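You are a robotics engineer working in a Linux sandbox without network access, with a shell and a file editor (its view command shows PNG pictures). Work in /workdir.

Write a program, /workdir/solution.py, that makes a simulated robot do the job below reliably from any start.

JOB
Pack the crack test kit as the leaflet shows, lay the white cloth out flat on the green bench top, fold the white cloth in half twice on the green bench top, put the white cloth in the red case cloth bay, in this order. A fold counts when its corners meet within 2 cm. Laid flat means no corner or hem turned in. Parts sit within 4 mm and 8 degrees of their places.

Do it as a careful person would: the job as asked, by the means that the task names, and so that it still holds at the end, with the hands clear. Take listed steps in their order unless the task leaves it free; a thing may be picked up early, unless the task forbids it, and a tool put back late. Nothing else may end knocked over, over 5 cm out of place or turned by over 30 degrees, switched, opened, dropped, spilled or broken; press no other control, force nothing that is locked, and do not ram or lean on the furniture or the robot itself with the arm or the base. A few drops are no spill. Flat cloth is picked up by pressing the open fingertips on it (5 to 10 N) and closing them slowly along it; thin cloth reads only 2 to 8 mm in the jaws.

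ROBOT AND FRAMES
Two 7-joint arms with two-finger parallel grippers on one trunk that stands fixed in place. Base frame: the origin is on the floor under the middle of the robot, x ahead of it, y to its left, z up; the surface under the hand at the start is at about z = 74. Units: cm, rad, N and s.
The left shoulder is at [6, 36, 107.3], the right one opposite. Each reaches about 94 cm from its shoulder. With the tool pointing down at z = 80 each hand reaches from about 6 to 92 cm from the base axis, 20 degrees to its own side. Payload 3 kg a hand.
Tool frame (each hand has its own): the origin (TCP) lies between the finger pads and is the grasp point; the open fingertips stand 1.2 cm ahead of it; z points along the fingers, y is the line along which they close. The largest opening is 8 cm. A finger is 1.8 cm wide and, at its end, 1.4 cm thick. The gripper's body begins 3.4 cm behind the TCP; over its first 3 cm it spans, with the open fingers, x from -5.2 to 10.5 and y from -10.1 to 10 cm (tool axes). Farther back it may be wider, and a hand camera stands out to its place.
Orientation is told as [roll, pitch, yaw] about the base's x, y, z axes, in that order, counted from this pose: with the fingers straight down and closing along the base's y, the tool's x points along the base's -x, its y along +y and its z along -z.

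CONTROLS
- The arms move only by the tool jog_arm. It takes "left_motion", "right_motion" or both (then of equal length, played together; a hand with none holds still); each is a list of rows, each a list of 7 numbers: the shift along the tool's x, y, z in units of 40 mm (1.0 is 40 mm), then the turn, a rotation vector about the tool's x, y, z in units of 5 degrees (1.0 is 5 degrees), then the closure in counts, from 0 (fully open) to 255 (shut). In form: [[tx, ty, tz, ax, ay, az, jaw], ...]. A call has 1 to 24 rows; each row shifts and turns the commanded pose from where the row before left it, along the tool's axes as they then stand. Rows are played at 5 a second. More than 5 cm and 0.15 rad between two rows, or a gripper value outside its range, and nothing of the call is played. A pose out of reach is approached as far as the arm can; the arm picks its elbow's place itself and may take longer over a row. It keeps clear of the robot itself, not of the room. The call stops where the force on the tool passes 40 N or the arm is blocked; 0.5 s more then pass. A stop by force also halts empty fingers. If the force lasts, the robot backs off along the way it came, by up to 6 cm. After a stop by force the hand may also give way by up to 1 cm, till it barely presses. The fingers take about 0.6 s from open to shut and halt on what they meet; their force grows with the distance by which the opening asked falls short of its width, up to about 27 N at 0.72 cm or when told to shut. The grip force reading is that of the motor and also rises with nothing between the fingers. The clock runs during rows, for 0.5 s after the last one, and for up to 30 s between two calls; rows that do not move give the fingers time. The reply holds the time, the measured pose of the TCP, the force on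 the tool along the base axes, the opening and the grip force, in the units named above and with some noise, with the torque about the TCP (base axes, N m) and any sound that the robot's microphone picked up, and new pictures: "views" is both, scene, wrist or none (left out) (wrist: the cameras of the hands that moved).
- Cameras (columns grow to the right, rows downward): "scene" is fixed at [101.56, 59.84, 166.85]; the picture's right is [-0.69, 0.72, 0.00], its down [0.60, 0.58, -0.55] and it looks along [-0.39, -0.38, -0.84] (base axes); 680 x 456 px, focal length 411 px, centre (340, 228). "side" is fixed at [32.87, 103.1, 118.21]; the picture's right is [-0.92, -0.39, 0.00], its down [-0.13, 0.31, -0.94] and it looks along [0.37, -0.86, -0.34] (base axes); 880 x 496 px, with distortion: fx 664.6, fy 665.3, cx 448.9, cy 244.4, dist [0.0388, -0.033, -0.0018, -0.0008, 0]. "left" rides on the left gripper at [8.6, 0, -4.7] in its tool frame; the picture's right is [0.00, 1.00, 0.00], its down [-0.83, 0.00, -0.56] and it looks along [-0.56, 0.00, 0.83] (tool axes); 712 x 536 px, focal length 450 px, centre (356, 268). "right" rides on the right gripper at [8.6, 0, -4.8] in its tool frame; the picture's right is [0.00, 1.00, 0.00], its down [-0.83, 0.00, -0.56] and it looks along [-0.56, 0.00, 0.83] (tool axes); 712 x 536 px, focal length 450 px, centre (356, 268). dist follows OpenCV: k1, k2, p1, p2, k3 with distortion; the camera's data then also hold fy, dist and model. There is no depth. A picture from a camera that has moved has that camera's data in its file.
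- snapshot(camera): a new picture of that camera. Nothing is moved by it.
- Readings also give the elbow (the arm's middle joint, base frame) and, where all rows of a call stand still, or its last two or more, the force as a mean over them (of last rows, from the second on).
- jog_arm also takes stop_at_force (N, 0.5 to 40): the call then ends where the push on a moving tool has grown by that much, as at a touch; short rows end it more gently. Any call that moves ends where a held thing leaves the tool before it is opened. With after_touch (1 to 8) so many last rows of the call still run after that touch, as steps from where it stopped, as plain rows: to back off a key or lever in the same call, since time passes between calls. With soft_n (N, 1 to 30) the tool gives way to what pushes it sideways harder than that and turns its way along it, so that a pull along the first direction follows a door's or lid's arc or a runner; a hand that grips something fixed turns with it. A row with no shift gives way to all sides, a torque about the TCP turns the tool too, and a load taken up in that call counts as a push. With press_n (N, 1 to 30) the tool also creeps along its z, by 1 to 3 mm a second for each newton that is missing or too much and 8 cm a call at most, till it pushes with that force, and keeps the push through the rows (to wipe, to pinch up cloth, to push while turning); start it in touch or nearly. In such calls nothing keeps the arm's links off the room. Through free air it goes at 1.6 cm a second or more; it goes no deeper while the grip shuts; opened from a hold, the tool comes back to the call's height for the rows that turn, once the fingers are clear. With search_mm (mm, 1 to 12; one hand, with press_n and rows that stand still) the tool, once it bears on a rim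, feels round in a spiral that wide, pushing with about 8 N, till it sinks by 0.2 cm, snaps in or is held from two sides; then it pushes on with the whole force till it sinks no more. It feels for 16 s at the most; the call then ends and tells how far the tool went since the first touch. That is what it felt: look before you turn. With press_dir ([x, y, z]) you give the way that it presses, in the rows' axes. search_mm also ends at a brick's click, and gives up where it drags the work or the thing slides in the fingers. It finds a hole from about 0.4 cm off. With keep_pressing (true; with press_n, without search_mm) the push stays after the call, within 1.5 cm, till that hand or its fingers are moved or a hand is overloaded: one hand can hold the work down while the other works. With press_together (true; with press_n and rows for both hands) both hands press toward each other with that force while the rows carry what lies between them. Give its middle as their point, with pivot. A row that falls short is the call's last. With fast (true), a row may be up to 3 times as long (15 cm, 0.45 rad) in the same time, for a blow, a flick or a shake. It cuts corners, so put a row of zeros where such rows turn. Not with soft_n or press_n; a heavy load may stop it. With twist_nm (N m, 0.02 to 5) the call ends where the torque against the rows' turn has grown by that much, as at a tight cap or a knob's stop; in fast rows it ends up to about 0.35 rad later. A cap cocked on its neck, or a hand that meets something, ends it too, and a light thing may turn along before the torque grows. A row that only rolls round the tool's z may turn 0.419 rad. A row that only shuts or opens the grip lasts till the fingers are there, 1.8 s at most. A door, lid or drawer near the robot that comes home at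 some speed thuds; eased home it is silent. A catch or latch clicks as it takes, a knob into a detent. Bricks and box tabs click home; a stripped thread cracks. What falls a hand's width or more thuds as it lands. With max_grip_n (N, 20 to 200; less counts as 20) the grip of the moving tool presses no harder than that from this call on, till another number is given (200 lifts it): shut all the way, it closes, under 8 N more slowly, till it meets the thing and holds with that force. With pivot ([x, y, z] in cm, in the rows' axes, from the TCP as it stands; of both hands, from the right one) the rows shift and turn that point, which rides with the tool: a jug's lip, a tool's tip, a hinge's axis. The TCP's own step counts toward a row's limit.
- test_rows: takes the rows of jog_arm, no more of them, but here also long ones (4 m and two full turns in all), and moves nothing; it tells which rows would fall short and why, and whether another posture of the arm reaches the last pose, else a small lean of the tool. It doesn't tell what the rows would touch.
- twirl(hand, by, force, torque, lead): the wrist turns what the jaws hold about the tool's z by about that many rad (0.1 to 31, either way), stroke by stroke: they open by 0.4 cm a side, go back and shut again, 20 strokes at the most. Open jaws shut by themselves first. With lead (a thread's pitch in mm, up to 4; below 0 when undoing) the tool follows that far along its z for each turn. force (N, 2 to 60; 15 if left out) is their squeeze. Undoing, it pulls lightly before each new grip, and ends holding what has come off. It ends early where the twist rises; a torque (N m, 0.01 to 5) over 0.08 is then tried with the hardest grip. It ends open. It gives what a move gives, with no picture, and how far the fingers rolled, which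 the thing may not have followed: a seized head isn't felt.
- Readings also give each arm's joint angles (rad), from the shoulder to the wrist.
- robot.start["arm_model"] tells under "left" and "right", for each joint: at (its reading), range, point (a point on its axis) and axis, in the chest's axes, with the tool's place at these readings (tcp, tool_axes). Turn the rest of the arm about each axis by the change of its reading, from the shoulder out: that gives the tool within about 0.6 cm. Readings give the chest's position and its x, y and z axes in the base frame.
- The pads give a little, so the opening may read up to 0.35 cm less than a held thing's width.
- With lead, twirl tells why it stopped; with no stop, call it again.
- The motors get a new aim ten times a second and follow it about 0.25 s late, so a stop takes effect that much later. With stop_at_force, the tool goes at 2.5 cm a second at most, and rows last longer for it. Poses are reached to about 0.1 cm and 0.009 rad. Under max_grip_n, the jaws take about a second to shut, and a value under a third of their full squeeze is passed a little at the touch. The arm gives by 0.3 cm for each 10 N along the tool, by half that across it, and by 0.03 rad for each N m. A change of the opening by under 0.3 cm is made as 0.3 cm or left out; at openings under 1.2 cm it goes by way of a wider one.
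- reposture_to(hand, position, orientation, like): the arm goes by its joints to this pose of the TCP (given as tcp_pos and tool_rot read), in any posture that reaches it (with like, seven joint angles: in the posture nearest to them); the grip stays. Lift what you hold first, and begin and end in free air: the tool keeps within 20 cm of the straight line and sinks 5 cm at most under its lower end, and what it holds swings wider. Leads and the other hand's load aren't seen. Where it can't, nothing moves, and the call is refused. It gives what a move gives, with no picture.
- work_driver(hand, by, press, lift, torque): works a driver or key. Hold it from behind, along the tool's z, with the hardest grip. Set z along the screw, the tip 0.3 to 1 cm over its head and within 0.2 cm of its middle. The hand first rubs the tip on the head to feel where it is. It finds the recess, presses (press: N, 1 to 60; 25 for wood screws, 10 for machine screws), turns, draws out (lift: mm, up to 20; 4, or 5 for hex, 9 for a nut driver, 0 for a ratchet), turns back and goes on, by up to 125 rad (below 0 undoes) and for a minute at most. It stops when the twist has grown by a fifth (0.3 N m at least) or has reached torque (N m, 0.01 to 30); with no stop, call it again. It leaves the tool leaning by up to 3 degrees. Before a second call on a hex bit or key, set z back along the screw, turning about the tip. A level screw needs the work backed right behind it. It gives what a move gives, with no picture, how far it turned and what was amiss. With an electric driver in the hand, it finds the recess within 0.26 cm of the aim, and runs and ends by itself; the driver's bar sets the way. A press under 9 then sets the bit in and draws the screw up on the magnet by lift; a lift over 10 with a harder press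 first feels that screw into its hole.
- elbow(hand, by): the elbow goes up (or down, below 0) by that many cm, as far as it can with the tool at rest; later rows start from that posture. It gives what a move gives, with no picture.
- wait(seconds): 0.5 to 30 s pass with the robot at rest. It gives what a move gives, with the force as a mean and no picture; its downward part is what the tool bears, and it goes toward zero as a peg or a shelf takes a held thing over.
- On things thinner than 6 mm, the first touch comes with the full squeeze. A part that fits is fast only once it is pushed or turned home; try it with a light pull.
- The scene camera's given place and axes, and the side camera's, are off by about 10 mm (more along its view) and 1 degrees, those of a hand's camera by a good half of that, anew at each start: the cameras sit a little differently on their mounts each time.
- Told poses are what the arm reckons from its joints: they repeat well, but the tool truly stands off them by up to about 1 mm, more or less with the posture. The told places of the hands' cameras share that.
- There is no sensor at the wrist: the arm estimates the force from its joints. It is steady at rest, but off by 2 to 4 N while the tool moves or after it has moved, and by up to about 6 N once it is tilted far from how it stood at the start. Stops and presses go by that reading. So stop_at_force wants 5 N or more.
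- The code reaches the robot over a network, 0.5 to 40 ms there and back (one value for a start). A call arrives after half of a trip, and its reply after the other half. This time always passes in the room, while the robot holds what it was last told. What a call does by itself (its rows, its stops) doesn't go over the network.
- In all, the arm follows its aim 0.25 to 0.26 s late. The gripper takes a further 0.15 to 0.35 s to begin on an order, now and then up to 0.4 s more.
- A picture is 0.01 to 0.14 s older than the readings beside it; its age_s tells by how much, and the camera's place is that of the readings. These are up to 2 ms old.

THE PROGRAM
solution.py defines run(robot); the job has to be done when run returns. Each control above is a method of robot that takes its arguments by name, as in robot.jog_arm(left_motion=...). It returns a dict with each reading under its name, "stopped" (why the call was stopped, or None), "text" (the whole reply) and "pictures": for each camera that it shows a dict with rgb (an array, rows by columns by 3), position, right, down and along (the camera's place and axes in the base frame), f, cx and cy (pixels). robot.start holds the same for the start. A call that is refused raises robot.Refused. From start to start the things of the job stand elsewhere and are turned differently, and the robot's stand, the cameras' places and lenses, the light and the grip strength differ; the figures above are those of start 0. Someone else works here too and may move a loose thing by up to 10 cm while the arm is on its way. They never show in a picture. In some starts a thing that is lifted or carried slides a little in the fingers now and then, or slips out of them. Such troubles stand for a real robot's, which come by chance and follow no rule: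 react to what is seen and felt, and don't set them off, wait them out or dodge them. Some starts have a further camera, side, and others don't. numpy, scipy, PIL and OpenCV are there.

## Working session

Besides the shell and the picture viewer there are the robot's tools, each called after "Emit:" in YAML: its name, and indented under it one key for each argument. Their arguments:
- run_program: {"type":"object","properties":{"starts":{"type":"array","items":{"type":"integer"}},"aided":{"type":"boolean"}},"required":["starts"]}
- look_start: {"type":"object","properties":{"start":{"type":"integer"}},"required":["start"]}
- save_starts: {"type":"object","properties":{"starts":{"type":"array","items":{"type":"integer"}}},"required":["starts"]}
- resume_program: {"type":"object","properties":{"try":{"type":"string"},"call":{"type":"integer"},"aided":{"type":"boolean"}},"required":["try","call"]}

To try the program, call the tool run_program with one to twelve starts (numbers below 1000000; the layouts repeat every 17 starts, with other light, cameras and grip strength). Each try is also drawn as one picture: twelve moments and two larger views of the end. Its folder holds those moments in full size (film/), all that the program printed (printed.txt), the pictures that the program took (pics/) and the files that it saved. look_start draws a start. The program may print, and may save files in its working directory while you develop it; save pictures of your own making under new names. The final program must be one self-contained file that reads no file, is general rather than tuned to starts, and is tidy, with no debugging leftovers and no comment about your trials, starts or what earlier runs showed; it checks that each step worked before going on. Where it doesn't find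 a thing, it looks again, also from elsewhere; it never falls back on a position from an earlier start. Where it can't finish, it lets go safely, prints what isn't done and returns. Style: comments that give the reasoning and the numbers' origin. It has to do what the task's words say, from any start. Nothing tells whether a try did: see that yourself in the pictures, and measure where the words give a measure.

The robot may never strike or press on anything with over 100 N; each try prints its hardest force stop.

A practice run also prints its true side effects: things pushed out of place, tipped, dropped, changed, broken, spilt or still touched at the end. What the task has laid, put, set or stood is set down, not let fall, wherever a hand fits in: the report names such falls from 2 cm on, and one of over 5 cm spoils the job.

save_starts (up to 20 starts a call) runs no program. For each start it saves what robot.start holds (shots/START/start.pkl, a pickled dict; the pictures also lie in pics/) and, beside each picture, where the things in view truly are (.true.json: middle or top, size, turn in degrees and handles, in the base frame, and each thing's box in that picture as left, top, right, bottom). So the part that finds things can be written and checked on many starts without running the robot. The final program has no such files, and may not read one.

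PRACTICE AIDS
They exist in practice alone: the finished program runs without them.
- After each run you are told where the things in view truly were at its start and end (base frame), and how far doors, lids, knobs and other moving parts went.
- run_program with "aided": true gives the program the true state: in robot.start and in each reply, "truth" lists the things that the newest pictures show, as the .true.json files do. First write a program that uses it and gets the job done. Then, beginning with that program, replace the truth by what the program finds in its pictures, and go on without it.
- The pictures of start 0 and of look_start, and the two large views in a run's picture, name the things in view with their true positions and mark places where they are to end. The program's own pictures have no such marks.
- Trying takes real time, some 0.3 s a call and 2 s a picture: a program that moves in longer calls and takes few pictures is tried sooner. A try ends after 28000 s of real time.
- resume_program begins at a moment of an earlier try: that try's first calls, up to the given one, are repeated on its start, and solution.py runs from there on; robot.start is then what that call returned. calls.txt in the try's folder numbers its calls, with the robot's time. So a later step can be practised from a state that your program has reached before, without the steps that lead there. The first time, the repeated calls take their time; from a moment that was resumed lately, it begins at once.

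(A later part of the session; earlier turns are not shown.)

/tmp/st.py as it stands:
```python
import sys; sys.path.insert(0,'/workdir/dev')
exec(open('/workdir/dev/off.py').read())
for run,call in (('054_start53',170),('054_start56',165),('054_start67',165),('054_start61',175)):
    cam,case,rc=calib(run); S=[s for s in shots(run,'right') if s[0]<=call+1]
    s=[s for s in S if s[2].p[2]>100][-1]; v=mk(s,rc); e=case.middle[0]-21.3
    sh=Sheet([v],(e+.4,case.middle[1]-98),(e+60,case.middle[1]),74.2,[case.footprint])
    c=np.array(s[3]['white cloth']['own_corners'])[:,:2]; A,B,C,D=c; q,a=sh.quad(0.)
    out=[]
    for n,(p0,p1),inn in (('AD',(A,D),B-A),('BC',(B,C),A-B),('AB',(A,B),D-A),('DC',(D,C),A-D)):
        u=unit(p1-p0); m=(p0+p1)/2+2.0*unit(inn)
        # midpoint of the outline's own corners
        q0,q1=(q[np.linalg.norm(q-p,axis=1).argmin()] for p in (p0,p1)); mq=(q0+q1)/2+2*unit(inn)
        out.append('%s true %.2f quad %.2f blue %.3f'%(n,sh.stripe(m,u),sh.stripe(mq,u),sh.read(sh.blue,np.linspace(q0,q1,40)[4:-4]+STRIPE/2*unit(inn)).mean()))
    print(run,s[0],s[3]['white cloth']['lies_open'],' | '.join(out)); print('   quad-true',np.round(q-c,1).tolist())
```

View /workdir/view/a.png

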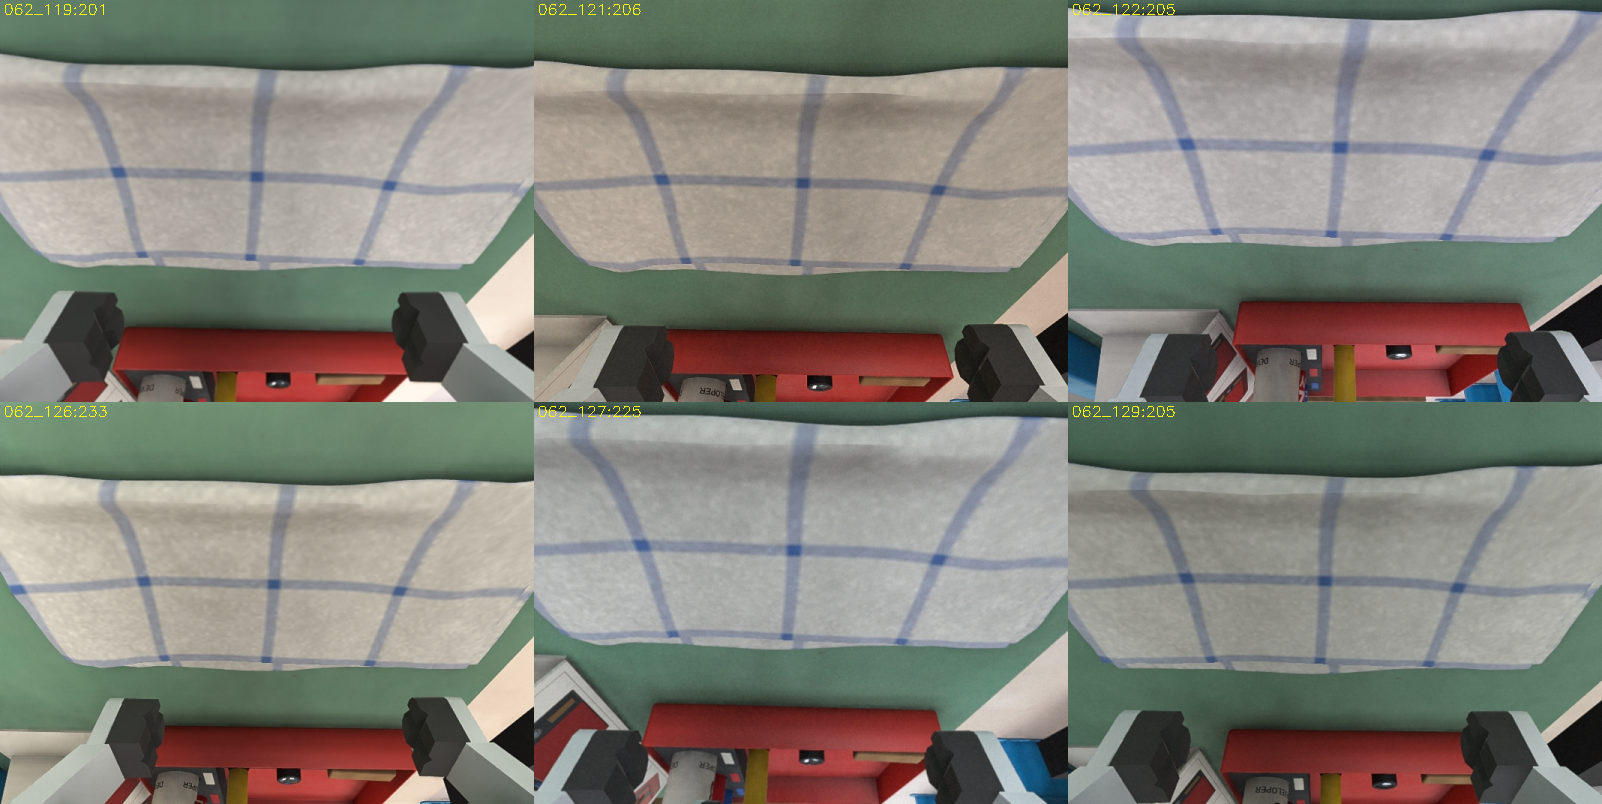

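```bash
cd /workdir && wc -l dev/m*_*.py && cat dev/m8_cloth.py
```

```text
   174 dev/m1_motion.py
   112 dev/m2_room.py
   169 dev/m3_vision.py
   338 dev/m4_things.py
   157 dev/m5_place.py
   323 dev/m6_pack.py
   127 dev/m7_sheet.py
   554 dev/m8_cloth.py
    34 dev/m9_main.py
  1988 total


# ---------------------------------------------------------------- handling the cloth

class Mishap(Exception):
    """The cloth has got away, or an arm was stopped while it held it."""


TOUCH_Z = BENCH_Z + FINGERTIP + 0.3
HOVER_Z = 88.0
# Hands that work less than 20 cm apart are splayed so far, for the wrists to clear each other.
SPLAY = 0.2
# Where the right hand's camera looks for the cloth, from the case's middle.
CLOTH_VIEWS = [(4, -58), (4, -80), (4, -36), (22, -58)]


def see_cloth(w, hand="right", near=None, distance=50):
    """Looks where the cloth should be, then from other headings and places till all of it is seen."""
    low, high = (w.near_edge + 0.4, w.case.middle[1] - 98.5), (w.near_edge + 60.5, w.case.middle[1] + 10)
    views, places = [], [w.case.xy(offset) for offset in CLOTH_VIEWS]
    xy = places.pop(0) if near is None else near
    for yaw in (0.0, 0.7, -0.7, 0.0, 0.7, -0.7):
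        views.append(w.look_at(hand, xy, distance, yaw))
        sheet = Sheet(views, low, high, BENCH_Z + 0.3, [w.case.footprint] + w.leaflet[:1])
        if sheet.whole:
            return sheet
        hand, distance, xy = "right", 50, sheet.middle if sheet.found or not places else places.pop(0)
    raise Unfinished("the cloth is not to be seen")


def leaned(pose, toward):
    """The pose with the fingers swung toward a level vector, by its length in rad."""
    axes = Rotation.from_rotvec(np.cross(at(toward, 0), UP)).as_matrix() @ pose.axes
    roll, pitch, yaw = Rotation.from_matrix(axes @ TOOL_DOWN).as_euler("xyz")
    return pose.but(yaw=pose.yaw + wrap(yaw - pose.yaw), tilt=-pitch, roll=roll)


def within_reach(hand, pose):
    """The pose with the fingers swung outward where the arm is too short, and inward where it is too close."""
    outward = unit(pose.p[:2] - SHOULDER[hand][:2])
    options = [leaned(pose, outward * lean) for lean in sorted(np.arange(-0.7, 0.46, 0.05), key=abs)]
    return options[np.argmax(np.minimum(Postures(hand, options).elbow_spare, 0.5))]


def level_reach(hand, pose):
    """The same by tilting as far as that will do, so that both fingertips stay equally high."""
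    options = [pose.but(tilt=pose.tilt + tilt) for tilt in np.arange(0, 0.46, 0.05)]
    return within_reach(hand, options[np.argmax(np.minimum(Postures(hand, options).elbow_spare, 0.7))])


def facing(middle, z, span, angle=0.0, lean=0.0, splay=0.0, turns=(0.0, 0.0), reach=within_reach):
    """Both hands shut, span apart and facing each other, the fingers closing along the heading angle.
    They lean toward that heading, are splayed so that the wrists stand apart, and turned each by its own."""
    poses = {}
    for hand, side, turn in zip(HANDS, (1, -1), turns):
        pose = Pose(at(middle + side * span / 2 * left_of(heading(angle)), z), angle - side * math.pi / 2 + turn, splay, gap=0.0)
        poses[hand] = reach(hand, leaned(pose, lean * heading(angle)))
    return poses


def opened(poses, gap):
    return {hand: pose.but(gap=gap) for hand, pose in poses.items()}


def shifted(poses, by):
    return {hand: pose.moved(np.array(by)) for hand, pose in poses.items()}


def paths(stations):
    return {hand: [poses[hand] for poses in stations] for hand in stations[0]}


def carry(w, stations, step, **options):
    """Takes the hands that hold the cloth through these poses."""
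    stopped = w.arms.play(paths(stations), step=step, **options)
    if (stopped and "stop_at_force" not in options) or min(map(w.arms.width, stations[0])) < 0.05:
        raise Mishap(stopped)
    return stopped


def close_up(w, view, xy, z=BENCH_Z + 0.2):
    """The cloth within 7 cm of xy."""
    return Sheet([view], np.maximum(xy - 7, (w.near_edge + 0.3, -999)), xy + 7, z)


def hover(w, sheet, poses):
    """Brings the hands over these poses. Returns what each sees of the cloth under it, or None where
    one was stopped or the cloth has been moved since it was seen."""
    for hand in HANDS:
        if hand not in poses or w.arms.twist(hand) > 1.0:
            w.park(hand)
    for hand in reversed(HANDS):
        if hand in poses and w.travel(hand, poses[hand].at_height(HOVER_Z)):
            return None
    seen, spots = {}, sheet.inner_spots(1.0)
    for hand, pose in poses.items():
        view, near = w.look(hand), spots[np.linalg.norm(spots - pose.p[:2], axis=1) < 18]
        if view.read(view.project(np.c_[near, np.full(len(near), BENCH_Z + 0.3)]), "bench").sum() > 12:
            return None
        seen[hand] = close_up(w, view, pose.p[:2])
    return seen


def press(w, poses, force):
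    """Sets the fingertips on the cloth. The push takes about 2 s to build up; before that the pads slide."""
    arms = w.arms
    if arms.play({hand: [pose.moved(UP * 2.4)] for hand, pose in poses.items()}):
        return False
    arms.play({hand: [pose.moved(UP * 0.6)] for hand, pose in poses.items()}, step=0.7)
    return not arms.play({hand: [arms.aim[hand]] * 13 for hand in poses}, press_n=force)


def withdraw(w, hands):
    w.arms.play({hand: [w.arms.aim[hand].at_height(max(w.arms.aim[hand].p[2], HOVER_Z))] for hand in hands})


def slide(w, sheet, hand, pose, shift, turn):
    """Slides the cloth under the fingertips. It grips itself better than the bench, so its layers keep together."""
    if hover(w, sheet, {hand: pose}) and press(w, {hand: pose}, 6):
        start = w.arms.aim[hand]
        w.arms.move(hand, start.but(p=start.p + at(shift, 0), yaw=start.yaw + turn), step=1.0, turn=0.1, press_n=6)
    withdraw(w, [hand])


def unpinch(w, poses, shifts=None):
    """Sets pinched cloth down and opens the fingers while they press on it, which draws the pleat flat."""
    arms, shifts = w.arms, shifts or dict.fromkeys(poses, np.zeros(3))
    arms.play({hand: [pose.moved(UP * 0.2).but(gap=0.0)] for hand, pose in poses.items()}, step=0.7)
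    rows, shares = {}, np.clip(np.arange(-7, 16) / 12, 0, 1)
    for hand, pose in poses.items():
        start, width = arms.aim[hand], arms.width(hand)
        # The fingers begin about one row after the arm, so they are told one row earlier.
        rows[hand] = [start.moved(way * shifts[hand]).but(gap=share and width + share * (pose.gap - width)) for way, share in zip(shares, shares[1:])]
    arms.play(rows, step=9.0, press_n=7)
    withdraw(w, poses)


def pinch(w, poses, force):
    """Pinches up the cloth, with one hand or both. Returns the hands that missed it; if any did, it is left lying."""
    arms = w.arms
    if not press(w, poses, force):
        withdraw(w, poses)
        return list(poses)
    for _ in range(3):
        # A pleat that buckles between the pads reads as a thing that left them, which ends the call.
        gaps = list(np.arange(max(arms.aim[hand].gap for hand in poses) - 0.5, 1.7, -VAR.get("speed", 1.0))) + [0.0, 0.0]
        stopped = arms.play({hand: [arms.aim[hand].but(gap=min(gap, arms.aim[hand].gap)) for gap in gaps] for hand in poses}, press_n=force)
        if not stopped or "40 N" in stopped:
            break
        for hand in poses:
            arms.aim[hand] = arms.aim[hand].but(gap=arms.width(hand))
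    arms.play({hand: [arms.aim[hand].at_height(TOUCH_Z + 2.3).but(gap=0.0)] for hand in poses}, step=1.0)
    missed = [hand for hand in poses if arms.width(hand) < 0.08]
    if missed:
        unpinch(w, poses)
    return missed


def drop_over_bench(w):
    """After a mishap: what still hangs in a hand is brought over the bench and laid down drawn out."""
    arms, middle = w.arms, np.array([w.near_edge + 12, w.case.middle[1] - 50])
    holding = [hand for hand in HANDS if arms.width(hand) > 0.05 and arms.aim[hand].gap == 0]
    for hand in HANDS:
        if hand not in holding:
            arms.set_gap(hand, 8.0)
            w.park(hand)
    if len(holding) == 2:
        span = np.linalg.norm(arms.aim["left"].p - arms.aim["right"].p)
        stations = [facing(middle, 114, span), facing(middle + [22, 0], TOUCH_Z + 2, span)]
    else:
        stations = [{hand: within_reach(hand, arms.aim[hand].but(p=at(xy, z), tilt=0.0, roll=0.0)) for hand in holding}
                    for xy, z in ((arms.aim[holding[0]].p, 114), (middle, 120), (middle + [22, 8], TOUCH_Z + 2))] if holding else []
    if holding:
        arms.play(paths(stations), step=2.0)
        arms.play({hand: [arms.aim[hand].but(gap=8.0)] for hand in holding})
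        withdraw(w, holding)


# ---------------------------------------------------------------- laying it flat

# Rumpled cloth buckles between fingers 3 cm apart, which fit on a narrow strip; flat cloth needs 5 cm.
NARROW, WIDE = 3.0, 5.0


def corner_pinch(corner, partner, diagonal, gap):
    """The pinch on a corner, facing the other corner. It closes along the diagonal or along the side hem;
    a corner that will not buckle one way does so the other. The outer pad stands on the very corner."""
    shared, side = sorted(corner.legs, key=lambda leg: -leg @ (partner.xy - corner.xy))
    inward = unit(side + shared) if diagonal else side
    across = left_of(inward) * np.sign(left_of(inward) @ shared)
    depth = (1.3 if diagonal else 0.9) + gap / 2 + 0.4 * (gap - NARROW)
    return Pose(at(corner.xy + depth * inward + (0 if diagonal else 1.1) * across, TOUCH_Z), bearing_of(across), gap=gap)


def usable(w, hand, poses, spare, room):
    postures = Postures(hand, poses)
    return (postures.spare > spare) & (postures.clearance(w.obstacles()) > room)


def slid(xy, centre, shift, turn):
    return centre + shift + (xy - centre) @ turn_z(turn)[:2, :2].T


def is_open(sheet):
    """Whether the cloth is spread out, but for pleats and turned tips."""
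    return sheet.area > 0.85 * CLOTH_SIDE ** 2


def far_corners(sheet):
    """Of an open cloth, left and right. One whose tip is turned in counts from its crease."""
    near_left, near_right, far_right, far_left = sheet.quad(0.0)[0]
    pair = []
    for xy, ends in ((far_left, (far_right, near_left)), (far_right, (far_left, near_right))):
        legs, blunt = tuple(unit(end - xy) for end in ends), np.linalg.norm(sheet.outline - xy, axis=1).min()
        pair.append(Corner(xy + max(blunt - 0.6, 0) * unit(sum(legs)), legs, 0.0))
    return pair


def plan_pinches(w, sheet, pair, styles):
    """The least slide of the cloth after which the hands can pinch this pair of corners, left and right.
    Returns (cost, shift, turn, the pinches as the cloth now lies), or None."""
    line = bearing_of(pair[0].xy - pair[1].xy) - math.pi / 2
    pinches = {hand: corner_pinch(corner, partner, *styles[hand]) for hand, corner, partner in zip(HANDS, pair, pair[::-1])}
    spots, moves = sheet.inner_spots(0.3)[::5], []
    # Rumpled cloth is stiff enough to be turned by the fingertips; open cloth would wrinkle.
    for turn in [0.0] if is_open(sheet) else np.arange(-4, 5) * 0.35:
        # Hands on a line more than 0.9 rad from the shoulders' line would cross the arms.
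        if abs(wrap(line + turn)) < 0.9:
            shifts = lattice(np.arange(-30, 31, 2.0), np.arange(-36, 45, 2.0))
            places = slid(spots, sheet.middle, shifts[:, None], turn)
            on_bench = (places[..., 0] > w.near_edge) & (places[..., 0] < w.near_edge + 61) & (places[..., 1] > w.case.middle[1] - 99)
            places = np.concatenate([places, np.full(places.shape[:2] + (1,), BENCH_Z)], -1)
            free = np.min([column.distance(places).min(1) for column in [w.case.footprint] + w.leaflet[:1]], axis=0) > 2
            moves += [(np.linalg.norm(shift) + 30 * abs(turn), shift, turn) for shift, fine in zip(shifts, free & (on_bench.mean(1) > 0.9))
                      if fine or not (turn or shift.any())]
    moves.sort(key=lambda move: move[0])
    for first in range(0, len(moves), 200):
        some = moves[first:first + 200]
        # A slide aims well inside the limits, since it is not exact.
        slack, fine = np.array([1.5 * (cost > 0) for cost, _, _ in some]), True
        for hand, side in zip(HANDS, (1, -1)):
            pose = pinches[hand]
            poses = [pose.but(p=at(slid(pose.p[:2], sheet.middle, shift, turn), TOUCH_Z), yaw=wrap(pose.yaw + turn + side * math.pi / 2) - side * math.pi / 2)
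                     for _, shift, turn in some]
            fine &= usable(w, hand, poses, 0.5 + slack, 0.5 + slack * 0.5) & (np.array([q.p[0] for q in poses]) > w.near_edge + 3 + slack)
        if fine.any():
            return (*some[fine.argmax()], pinches)
    return None


def plan_lift(w, sheet, shunned, styles):
    """Chooses two corners that seem to share a hem; those near the shunned spots have been tried in vain.
    They are to lie on the cloth's far side: taken from the near side, their tips would end turned over."""
    corners, pairs = far_corners(sheet) if is_open(sheet) else sheet.corners()[:6], []
    for a in corners:
        for b in corners:
            line = b.xy - a.xy
            astray = sum(1 - max(leg @ unit(line) * way for leg in corner.legs) for corner, way in ((a, 1), (b, -1)))
            if 14 < np.linalg.norm(line) < CLOTH_SIDE + 1.5 and (a.xy - sheet.middle) @ left_of(line) > 0:
                vain = sum(np.linalg.norm(corner.xy - xy) < 3 for corner in (a, b) for xy in shunned)
                pairs.append((a.doubt + b.doubt + 2 * astray + 0.3 * vain, (a, b)))
    best = None
    for doubt, pair in sorted(pairs, key=lambda option: option[0]):
        if best and doubt > best[0]:
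            break
        plan = plan_pinches(w, sheet, pair, styles)
        if plan and (not best or doubt + 0.02 * plan[0] < best[0]):
            best = (doubt + 0.02 * plan[0], *plan[1:])
    if not best:
        raise Unfinished("no two corners of the cloth can be got at")
    return best[1:]


def slide_whole(w, sheet, shift, turn):
    """Slides the cloth by a spot on its leading side, so that it is pulled rather than pushed."""
    spots = sheet.inner_spots(2.0)
    lead = sheet.middle + 10 * unit(shift) / (1 + 5 * abs(turn))
    spots, options = spots[np.argsort(np.linalg.norm(spots - lead, axis=1))[:60]], []
    for hand in HANDS:
        starts = [Pose(at(xy, TOUCH_Z), yaw, gap=7.0) for xy in spots for yaw in np.arange(-1.8, 1.81, 0.3)]
        ends = [q.but(p=at(slid(q.p[:2], sheet.middle, shift, turn), TOUCH_Z), yaw=q.yaw + turn) for q in starts]
        tips = np.array([[q.p[:2] + side * 4.2 * left_of(heading(q.yaw)) for side in (-1, 1)] for q in starts])
        fine = (sheet.read(sheet.depth, tips).min(1) > 1.5) & usable(w, hand, starts, 0.5, 0.5) & usable(w, hand, ends, 0.5, 0.5)
        options += [(np.linalg.norm(a.p[:2] - lead) + 2 * (hand == "left"), hand, a, b)
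                    for a, b, ok in zip(starts, ends, fine) if ok and b.p[0] > w.near_edge + 6]
    if not options:
        raise Unfinished("no hand can slide the cloth")
    _, hand, start, end = min(options, key=lambda option: option[0])
    slide(w, sheet, hand, start, (end.p - start.p)[:2], turn)


def laying_place(w, turns):
    """Where the middle of the held hem is to land. It lies as far left as case and leaflet allow, for the left
    arm's reach, and 34 cm from the bench's edge (more where that edge is close to the robot), or as near
    to that as the arms reach with fingers almost upright."""
    for x in np.arange(max(34, 64 - w.near_edge), 24, -1.5):
        options = []
        for y in w.case.middle[1] + np.arange(-43, -56, -1.0):
            stations = paths([facing(np.array([w.near_edge + ahead, y]), TOUCH_Z, span, turns=turns, reach=level_reach)
                              for ahead, span in ((22, 35), (x - 3, 35), (x + 4, 38))])
            room = min(Postures("left", stations["left"]).clearance(w.obstacles()).min(), 1.4)
            options.append((room, y, max(poses[-1].tilt for poses in stations.values())))
        _, y, tilt = max(options)
        if tilt < 0.26:
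            break
    return x, y


def spread(w, styles):
    """Hangs the cloth by the two corners in front of the bench, draws the hem taut, and wipes the cloth
    over the bench's edge. A hem that touched down on the top first would stay tucked under."""
    turns = [side * styles[hand][0] * math.pi / 4 for hand, side in zip(HANDS, (1, -1))]
    arms, edge, (end, y) = w.arms, w.near_edge, laying_place(w, turns)
    left, right = (arms.aim[hand].p[:2] for hand in HANDS)
    apart = np.linalg.norm(left - right)
    # What is left of the hem between the hands: a diagonal pinch takes up more of it than one along the side hem.
    taut = CLOTH_SIDE - sum(gap + 0.55 if diagonal else 1.1 for diagonal, gap in styles.values())
    span = np.clip(apart, taut - 3.3, taut - 0.3)

    def held(x, z, span, **options):
        return facing(np.array([edge + x, y]), z, span, turns=turns, **options)

    half_way = ((left + right) / 2 + [edge + 14, y]) / 2
    carry(w, [facing(half_way, 100, (span + apart) / 2, (bearing_of(left - right) - math.pi / 2) / 3, turns=turns),
              held(14, 114, span), held(-3.2, 114, span)], 3.0)
    for _ in range(2):
        if span < taut:
            carry(w, [held(-3.2, 114, taut + 3.2)], 0.4, stop_at_force=6)
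            span = arms.aim["left"].p[1] - arms.aim["right"].p[1]
    span -= 0.7
    note("span", span, taut, end)
    outward, down = dict(zip(HANDS, map(heading, turns))), held(end, TOUCH_Z, span, reach=lambda hand, pose: pose)

    def landing(ahead, out, height, lean):
        return {hand: level_reach(hand, leaned(pose.moved(at([ahead, 0] + out * outward[hand], height)), lean * outward[hand]))
                for hand, pose in down.items()}

    # The tips that stick out under the fingers roll under if they touch while hanging straight, so they are swung
    # outward. The way in is shallow, since slack left by a steep one would stay as a pleat along the hem.
    shorter, back = max(gap for _, gap in styles.values()) - NARROW, 1.0
    carry(w, [held(x, z - shorter, span) for x, z in ((-3.2, 114), (-3.2, 105), (11.5, 103), (0.62 * end, 75.2 + 0.44 * end))]
          + [landing(-5, 0, 2.6, 0.45)], 2.0)
    carry(w, [landing(0, 0, 1.0 + back / 2, 0.45)], 1.0)
    carry(w, [landing(0, 0.8 - back, 0.4, 0.0)], 0.8)
    unpinch(w, {hand: pose.but(gap=styles[hand][1] + 0.6) for hand, pose in landing(0, 0.8 - back, 0, 0).items()},
            {hand: at((styles[hand][1] / 2 + 1 + back) * outward[hand], 0) for hand in HANDS})
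    return np.array([edge + end - 13, y])


def smooth(w, sheet):
    """Strokes the cloth out over each far corner while the other hand holds its middle down. That draws out
    pleats, and then the finger slips on the taut cloth."""
    corners, angle = sheet.quad(0.0)
    for hand, side, corner in zip(HANDS, (1, -1), corners[[3, 2]]):
        out, other = unit(corner - corners.mean(0)), OTHER[hand]
        ends = [level_reach(hand, Pose(at(corner + 0.5 * out, TOUCH_Z), angle - side * turn, gap=0.0)) for turn in np.arange(0.8, -0.9, -0.4)]
        postures = Postures(hand, ends)
        end = ends[np.argmax(np.minimum(postures.clearance(w.obstacles()), 2.0) + np.minimum(postures.spare, 0.0))]
        poses = {hand: end.moved(at(-10 * out, 0)),
                 other: Pose(at(corners.mean(0) - 4 * out, TOUCH_Z), angle + side * math.pi / 2, gap=0.0)}
        if hover(w, sheet, poses) and press(w, poses, 5):
            w.arms.play({hand: [w.arms.aim[hand].moved(at(10 * out, 0))], other: [w.arms.aim[other]]}, step=0.7, press_n=5)
        withdraw(w, HANDS)


def is_flat(sheet):
    """The hems are a little wavy and the corners round; a tip that is turned in blunts its corner by 1.3 cm or more."""
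    short, _, blunt = sheet.misfit(0.0, CLOTH_SIDE, CLOTH_SIDE)
    return sheet.area > 0.965 * CLOTH_SIDE ** 2 and short < 1.2 and blunt < 1.05


def overhangs(w, sheet):
    return (sheet.outline[:, 0] < w.near_edge + 0.9).sum() * CELL > 4


def lay_flat(w):
    """Returns the cloth as seen lying flat."""
    near, shunned, styles, spreads, strokes = None, [], {"left": (True, NARROW), "right": (False, NARROW)}, 0, 0
    for _ in range(20):
        sheet = see_cloth(w, near=near)
        near = sheet.middle
        note_cloth("seen")
        if spreads and overhangs(w, sheet) and not shunned and sheet.outline[:, 0].max() < w.near_edge + CLOTH_SIDE + 6:
            shift, turn = np.array([max(w.near_edge + CLOTH_SIDE + 3 - sheet.outline[:, 0].max(), 3.0), 0.0]), 0.0
        elif is_flat(sheet):
            return sheet
        elif is_open(sheet) and strokes < 2 * spreads:
            smooth(w, sheet)
            strokes += 1
            continue
        else:
            shift, turn, pinches = plan_lift(w, sheet, shunned, styles)
        if turn or shift.any():
            slide_whole(w, sheet, shift, turn)
            near = near + shift
            continue
        pinches = {hand: pose.but(yaw=wrap(pose.yaw + side * math.pi / 2) - side * math.pi / 2) for (hand, pose), side in zip(pinches.items(), (1, -1))}
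        if hover(w, sheet, pinches):
            missed = pinch(w, pinches, 12 if any(gap == WIDE for _, gap in styles.values()) else 7)
            for hand in missed:
                diagonal, gap = styles[hand]
                shunned.append(pinches[hand].p[:2])
                styles[hand] = (diagonal != (gap == WIDE), WIDE)
            if not missed:
                near, shunned, styles, spreads = spread(w, styles), [], dict.fromkeys(HANDS, (True, WIDE)), spreads + 1
    raise Unfinished("the cloth does not lie flat")


# ---------------------------------------------------------------- folding

@dataclass(frozen=True)
class Fold:
    """How a middle line is pinched: how far inside its ends, the opening, the push, and the hands' splay."""
    inside: tuple
    gap: float
    force: float
    splay: float


FIRST_FOLD = Fold((1.6, 1.6), WIDE, 12, 0.0)
# The lower of two layers buckles along only in a wide pinch that is pressed hard, and the widest one nests them best.
SECOND_FOLD = Fold((1.9, 1.7), 7.85, 20, SPLAY)


def stripe_errors(flat):
    """A stripe marks a middle line better than the outline does, but it runs a little askew: it is half way along
    a blue hem, and 0.6 cm past half way along a plain one, counted from that hem's blue end.
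    Returns for either fold how far ahead of the stripe the middle line lies, on the left and on the right."""
    corners = flat.quad(0.0)[0]
    near, right, far, left = (flat.read(flat.blue, np.linspace(a, b, 40)[4:-4] + STRIPE / 2 * left_of(unit(b - a))).mean()
                              for a, b in zip(corners, np.roll(corners, -1, 0)))
    return (math.copysign(0.6, far - near) * np.array([left < right, left > right]) + (-0.3, 0.15),
            math.copysign(0.6, left - right) * np.array([far > near, 0.5]) + (-0.5, -0.12))


def pinch_middle_line(w, sheet, angle, fold, errors):
    """Pinches both ends of the cloth's middle line. Returns whether both hands hold it."""
    (near_left, near_right, far_right, far_left), angle = sheet.quad(angle)
    ahead, left = heading(angle), left_of(heading(angle))
    spots = {"left": (near_left + far_left) / 2 - fold.inside[0] * left, "right": (near_right + far_right) / 2 + fold.inside[1] * left}
    poses = {hand: level_reach(hand, Pose(at(spots[hand], TOUCH_Z), angle - side * math.pi / 2, fold.splay, gap=fold.gap))
             for hand, side in zip(HANDS, (1, -1))}
    seen = hover(w, sheet, poses)
    if not seen:
        return False
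    for hand, side, error in zip(HANDS, (1, -1), errors):
        poses[hand] = poses[hand].moved(at((seen[hand].stripe(spots[hand] - 0.4 * side * left, ahead) + error) * ahead, 0))
    note_cloth("before"); note("aims", *(pose.p for pose in poses.values()))
    missed = pinch(w, poses, fold.force)
    peek(w, "pinched", HANDS); note("widths", *map(w.arms.width, HANDS))
    return not missed


def lay_doubled(w, fold, y):
    """The cloth is lifted by its middle line, so that the halves hang with their corners together, and wiped
    over the bench's edge. Returns it as seen then, with the new crease on the far side."""
    arms, edge = w.arms, w.near_edge
    left, right = (arms.aim[hand].p[:2] for hand in HANDS)
    span, end, depth = np.linalg.norm(left - right), min(28.0, 70.0 - edge), (fold.gap - WIDE) / 7
    # Fingers that point back let the cloth trail without a kink, and keep the wrists off the shoulders.
    way = [facing(np.array([edge + x, y]), z + depth, span, 0.0, -0.4, fold.splay)
           for x, z in ((-1.7, 95), (-1.7, 83), (3.8, 77.5), (18, 76.9), (end, 76.9), (end + 3, 77.2), (end + 5, 79.4))]
    carry(w, [facing((left + right) / 2, 95, span, bearing_of(left - right) - math.pi / 2, 0.0, fold.splay), way[0]], 2.0)
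    peek(w, "hanging")
    carry(w, way[1:5], 1.5)
    # The pinched ridge is let go and pushed over by the rear fingers.
    arms.play(paths([opened(poses, 2.6) for poses in (way[4], way[4], way[5], way[6])]), step=0.8)
    withdraw(w, HANDS)
    return see_cloth(w, near=np.array([edge + end - 7, y]), distance=34 + span / 4)


def fold_to_strip(w, sheet, errors):
    for _ in range(4):
        if pinch_middle_line(w, sheet, 0.0, FIRST_FOLD, errors):
            return lay_doubled(w, FIRST_FOLD, w.case.middle[1] - 45)
        sheet = see_cloth(w, near=sheet.middle)
        if not is_flat(sheet):
            raise Mishap("the cloth no longer lies flat")
    raise Mishap("the first fold was not pinched")


def folding_place(w):
    """Where the strip's middle is to lie: well out from the shoulders, as an arm cannot gauge its push
    closer in than 43 cm, and as far left as case and leaflet leave room for the left arm."""
    def room(middle):
        poses = [facing(np.array([x, middle[1]]), TOUCH_Z, CLOTH_SIDE / 2 - 3, 0.0, lean, SPLAY)["left"].but(gap=8.0)
                 for x, lean in ((middle[0], 0.0), (w.near_edge + 15, -0.4), (min(w.near_edge + 33, 75), -0.4))]
        return min(Postures("left", poses).clearance(w.obstacles()).min(), 2.5)

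    return max((np.array([max(w.near_edge + 22.5, 56.0), w.case.middle[1] - y]) for y in range(38, 50)), key=room)


def fold_to_square(w, sheet, errors):
    """The strip is turned to point away from the robot, with its crease on the right, and folded as before."""
    place, angle = folding_place(w), math.pi / 2
    for _ in range(7):
        corners, angle = sheet.quad(angle)
        middle = corners.mean(0)
        if abs(angle) > 0.2 or np.linalg.norm(middle - place) > 3:
            slide(w, sheet, "right", Pose(at(middle, TOUCH_Z), angle + math.pi / 2), place - middle, -angle)
            middle, angle = place, 0.0
        elif pinch_middle_line(w, sheet, angle, SECOND_FOLD, errors):
            return lay_doubled(w, SECOND_FOLD, place[1])
        sheet = see_cloth(w, near=middle, distance=44)
    raise Mishap("the second fold was not pinched")


# ---------------------------------------------------------------- into the bay

def see_in_bay(w):
    views = [w.look_at("left", w.case.xy(Case.BAY), 36, yaw) for yaw in (0.0, -0.8)]
    return Sheet(views, w.case.middle - [21, 24], w.case.middle + [7.5, 21], Case.FLOOR + 0.7)


def put_in_bay(w, sheet):
    """Hanging from one point the square would fall into pleats. So it is turned with its second crease
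    toward the case, taken by that crease and drawn low over the case's right wall."""
    arms, case = w.arms, w.case
    way = [(-7.5, -28, 78), (-7.2, -20, 85), (-6.6, -9, 85), (-6.0, -2, 81.5), (-5.2, 5, 79), (-4.5, 11.6, 77.3)]
    before, ahead, angle = case.xy((-8.0, -38)), case.yaw + math.pi / 2, 0.0
    for gap, inside, force in VAR["bay"]:
        corners, angle = sheet.quad(angle)
        middle = corners.mean(0)
        if np.linalg.norm(middle - before) > 3 or abs(angle - ahead) > 0.15:
            slide(w, sheet, "right", Pose(at(middle, TOUCH_Z + 0.3), angle), before - middle, ahead - angle)
            sheet, angle = see_cloth(w, "left", before, 36), ahead
            note_cloth("turned")
            corners, angle = sheet.quad(angle)
        # One finger stands on the bench as a wall; the other rolls the crease against it.
        crease = (corners[2] + corners[3]) / 2
        grasp = {"left": Pose(at(crease + (gap / 2 - inside) * heading(angle), TOUCH_Z + 0.3), angle - math.pi / 2, gap=gap)}
        if hover(w, sheet, grasp) and not pinch(w, grasp, force):
            peek(w, "bay pinch", ["left"]); note("width", arms.width("left"), gap, force)
            if arms.width("left") > 0.3:
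                break
            unpinch(w, grasp)
        sheet = see_cloth(w, "left", before, 36)
    else:
        raise Mishap("the crease was not pinched")
    carry(w, [{"left": Pose(at(case.xy((x, y)), z), case.yaw, gap=0.0)} for x, y, z in way], 1.2)
    peek(w, "bay landed", ["left"])
    arms.set_gap("left", 2.6)
    withdraw(w, ["left"])
    bay = case.xy(Case.BAY)
    for _ in range(3):
        sheet = see_in_bay(w)
        if not sheet.found:
            break
        if (np.abs((sheet.outline - bay) @ turn_z(case.yaw)[:2, :2]) < Case.BAY_HALF).all():
            return sheet
        note_cloth("dropped")
        corners, angle = sheet.quad(ahead)
        slide(w, sheet, "left", Pose(at(corners.mean(0), TOUCH_Z + 0.6), angle - math.pi / 2), bay - corners.mean(0), ahead - angle)
    raise Unfinished("the cloth does not lie within the bay")
```

```bash
cd /workdir && cat dev/t1.py dev/t_log.py dev/m9_main.py tools/build.sh tools/st.py
```

```text
trace('calibrate', 'search_part', 'plan_transfer', 'find_in_fingers+', 'take', 'lower_into', 'transfer', 'is_there', 'find_again', 'Case.fitted', 'plan_lift', 'pinch', 'is_flat', 'Sheet.misfit', 'laying_place', 'slide+',
      'pinch_middle_line', 'stripe_errors', 'folding_place', 'Sheet.edge', 'Sheet.stripe', 'turn_brush+', 'drop_over_bench')
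VAR = {}
def note(*a): LOG.note(*a)
def corners_now():
    t = LOG.T.get('white cloth') or {}; return t, np.array(t.get('own_corners', np.zeros((4, 3))))
def cl(tag, line=True):
    t, c = corners_now()
    d = lambda i, j: np.linalg.norm(c[i, :2] - c[j, :2])
    m = {'flat': t.get('lies_open'), 'seen': t.get('lies_open'), 'strip': '%.1f/%.1f' % (d(0, 3), d(1, 2))}.get(tag, '%.1f' % max(d(i, j) for i in range(4) for j in range(4)))
    LOG.note('CLOTH', tag, m, c.tolist(), t.get('lies_open'), t.get('top_z'))
    if line: LOG.line += ' %s %s' % (tag, m)
def note_cloth(tag): cl(tag, False)
def peek(w, tag, hands=('right',)):
    for h in hands: LOG.snapshot(camera=h)
    cl(tag, False)
def choose(robot):
    import random
    r = random.Random(int(robot.start['pictures']['left']['rgb'].astype(np.int64).sum()))
    VAR.update({'off': r.choice([0.5, 2.5]), 'bias': np.array([0.0, r.choice([0.0, 0.35])])})
    LOG.note('VAR', VAR); LOG.line = 'b%.1f f%.1f' % (VAR['bias'][1], VAR['off'])
def after(name, f):
    g = globals()[name]
    def h(*a, **k):
        try: r = g(*a, **k)
        except (Mishap, Unfinished) as e: LOG.note('RAISED', name, e); LOG.line += ' !' + name; raise
        f(r, *a); return r
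    globals()[name] = h
def mark(t): LOG.line += t
after('pack', lambda r, w: (LOG.note('mounts', w.cameras['left'].mount, w.cameras['right'].mount), mark(' packed %d' % LOG.t)))
after('spread', lambda *a: mark(' S')); after('smooth', lambda *a: mark('m'))
after('lay_flat', lambda *a: cl('flat'))
after('fold_to_strip', lambda s, *a: (cl('strip'), s.misfit(0, 18.5, 37)))
after('fold_to_square', lambda s, *a: (cl('square'), s.misfit(0, 18.5, 18.5)))
after('put_in_bay', lambda s, *a: (cl('bay'), s.misfit(1.57, 18.5, 18.5)))
real_run = run
@logged
def run(robot):
    LOG.cap = 600; choose(robot); real_run(robot); mark(' t%d' % LOG.t)


import pickle, traceback
class Logged:
    """dev only: logs every call; truth goes to the log and is hidden from the program"""
    def __init__(s, robot):
        s._r = robot; s.start = robot.start; s.Refused = robot.Refused; s.log = []; s.notes = []; s.T = {}; s.t = 0; s.cap = 1e9; s.line = ''; s.add('start', {}, robot.start)
    def add(s, name, k, r):
        e = {a: b for a, b in r.items() if a != 'pictures'}
        e['pictures'] = {c: {a: b for a, b in p.items() if a != 'rgb'} for c, p in (r.get('pictures') or {}).items()}
        s.log.append((name, k, e)); s.t = r.get('t', s.t)
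        for t in r.get('truth') or []: s.T[t['name']] = t
        if r.get('stopped'): s.note('STOP', r['stopped'][:200])
    def note(s, *a):
        with np.printoptions(precision=2, suppress=True, linewidth=200):
            s.notes.append('[%d %.0fs] ' % (len(s.log) - 1, s.t) + ' '.join('%.2f' % v if isinstance(v, float) else str(v) for v in a))
    def __getattr__(s, name):
        def f(**k):
            if s.t > s.cap: raise RuntimeError('cap')
            r = getattr(s._r, name)(**k); s.add(name, k, r); return r
        return f
    def save(s):
        pickle.dump(s.log, open('log.pkl', 'wb')); open('notes.txt', 'w').write('\n'.join(s.notes) + '\n')

LOG = None
def short(v):
    if isinstance(v, Part): return '%s%s%s' % (v.kind.name, np.round(v.foot, 2).tolist(), ('y%.2f' % v.yaw if v.kind.half_length else '') + ('' if v.axes[2, 2] > .999 else ' up%s' % np.round(v.axes[:, 2], 2).tolist()))
    if isinstance(v, Pose): return 'P%s y%.2f t%.2f r%.2f g%.1f' % (np.round(v.p, 1).tolist(), v.yaw, v.tilt, v.roll, v.gap)
    if isinstance(v, Case): return 'case%s %.3f' % (np.round(v.middle, 2).tolist(), v.yaw)
    if isinstance(v, Kind): return v.name
    if isinstance(v, (float, np.floating)): return '%.2f' % v
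    if isinstance(v, np.ndarray): return str(np.round(v, 2).tolist()) if v.size <= 12 else 'arr'
    if isinstance(v, (tuple, list)): return '(' + ' '.join(short(a) for a in v[:6]) + ')'
    if isinstance(v, dict): return '{' + ' '.join('%s:%s' % (a, short(b)) for a, b in v.items()) + '}'
    if isinstance(v, (str, bool, int, np.bool_, np.integer)) or v is None: return str(v)
    return getattr(v, 'brief', '-')

def traced(f, name, args=False):
    def g(*a, **k):
        r = f(*a, **k); LOG.note(name, short([x for x in a if short(x) != '-']) if args else '', '->', short(r)); return r
    return g

def trace(*names):
    for n in names:
        args = n.endswith('+'); n = n.rstrip('+')
        if '.' in n:
            c, m = n.split('.'); setattr(globals()[c], m, traced(getattr(globals()[c], m), n, args))
        else: globals()[n] = traced(globals()[n], n, args)

def logged(go):
    def run(robot):
        global LOG
        LOG = Logged(robot)
        try: go(LOG)
        except Exception: LOG.note(traceback.format_exc()); LOG.line += ' ' + traceback.format_exc().strip().split('\n')[-1][:90]
        finally: LOG.save(); print(LOG.line)
    return run


# ---------------------------------------------------------------- the job

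def stow_cloth(w):
    """After a mishap the cloth is spread and folded anew."""
    for _ in range(3):
        try:
            w.doing = 1
            flat = lay_flat(w)
            w.doing = 2
            first, second = stripe_errors(flat)
            square = fold_to_square(w, fold_to_strip(w, flat, first), second)
            w.doing = 3
            return put_in_bay(w, square)
        except Mishap as mishap:
            reason = mishap
            drop_over_bench(w)
    raise Unfinished(reason)


STEPS = ["packing the kit", "laying the cloth flat", "folding it twice", "putting it in the bay"]


def run(robot):
    w = Workplace(robot)
    try:
        w.survey()
        pack(w)
        stow_cloth(w)
    except Unfinished as reason:
        print(f"Not done: {', '.join(STEPS[w.doing:])} ({reason}).")
    for hand in HANDS:
        w.park(hand)
#!/bin/bash
cd /workdir; cat dev/m[0-9]*_*.py dev/t_log.py ${1:-dev/t1.py} > solution.py; python -m pyflakes solution.py 2>/dev/null | head; python -c "import solution"
"""st.py run: corners relative to the mean at each stage"""
import sys,glob,re,ast,numpy as np
run=sys.argv[1]; only=sys.argv[2].split(',') if len(sys.argv)>2 else None
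def stages(d):
    out=[]
    for l in open(d+'/notes.txt'):
        m=re.match(r'\[(\d+) .*?\] CLOTH (.*?) \S+ (\[\[.*\]\])',l)
        if m: out.append((m[2],int(m[1]),np.array(ast.literal_eval(m[3]))))
        m=re.match(r'\[(\d+) .*?\] (widths?|VAR|aims) (.*)',l)
        if m: out.append((m[2],int(m[1]),m[3]))
    return out
f=lambda v:'('+' '.join('%4.1f'%x for x in v)+')'
if __name__=='__main__':
  for d in sorted(glob.glob('/workdir/runs/%s_start*'%run)):
    if only and d.split('start')[1] not in only: continue
    S=stages(d); print(d.split('start')[1], open(d+'/printed.txt').read().strip().split('\n')[-1][:11]); fold=1
    for tag,n,c in S:
        if tag.startswith('width'): print('     w',c,end='')
        if isinstance(c,str) or tag in('seen','flat','pinched','turned'): continue
        A,B,C,D=c
        if fold==1 and tag in('hanging','strip'): print('  %3d %-9s A-D'%(n,tag),f(A-D),'B-C',f(B-C),end='\n' if tag=='strip' else '')
        elif fold==2 and tag=='before': print('  %3d %-9s A-D'%(n,tag),f(A-D),'B-C',f(B-C),'len %.1f %.1f'%(np.linalg.norm(A-B),np.linalg.norm(D-C)),end='')
        elif fold==2:
            m=c.mean(0); R=np.eye(3)
            if tag.startswith('bay') or tag=='dropped': R=np.array([[0,1,0],[-1,0,0],[0,0,1]])
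            print(('\n' if tag=='hanging' else '')+'  %3d %-10s'%(n,tag),' '.join(k+f((R@(c[i]-m))[[2,1] if tag=='hanging' else [0,1]]) for k,i in zip('ADCB',(0,3,2,1))),'%.1f'%max(np.linalg.norm((a-b)[:3]) for a in c for b in c),end='\n' if tag!='bay pinch' else '')
        if tag=='strip': fold=2
```

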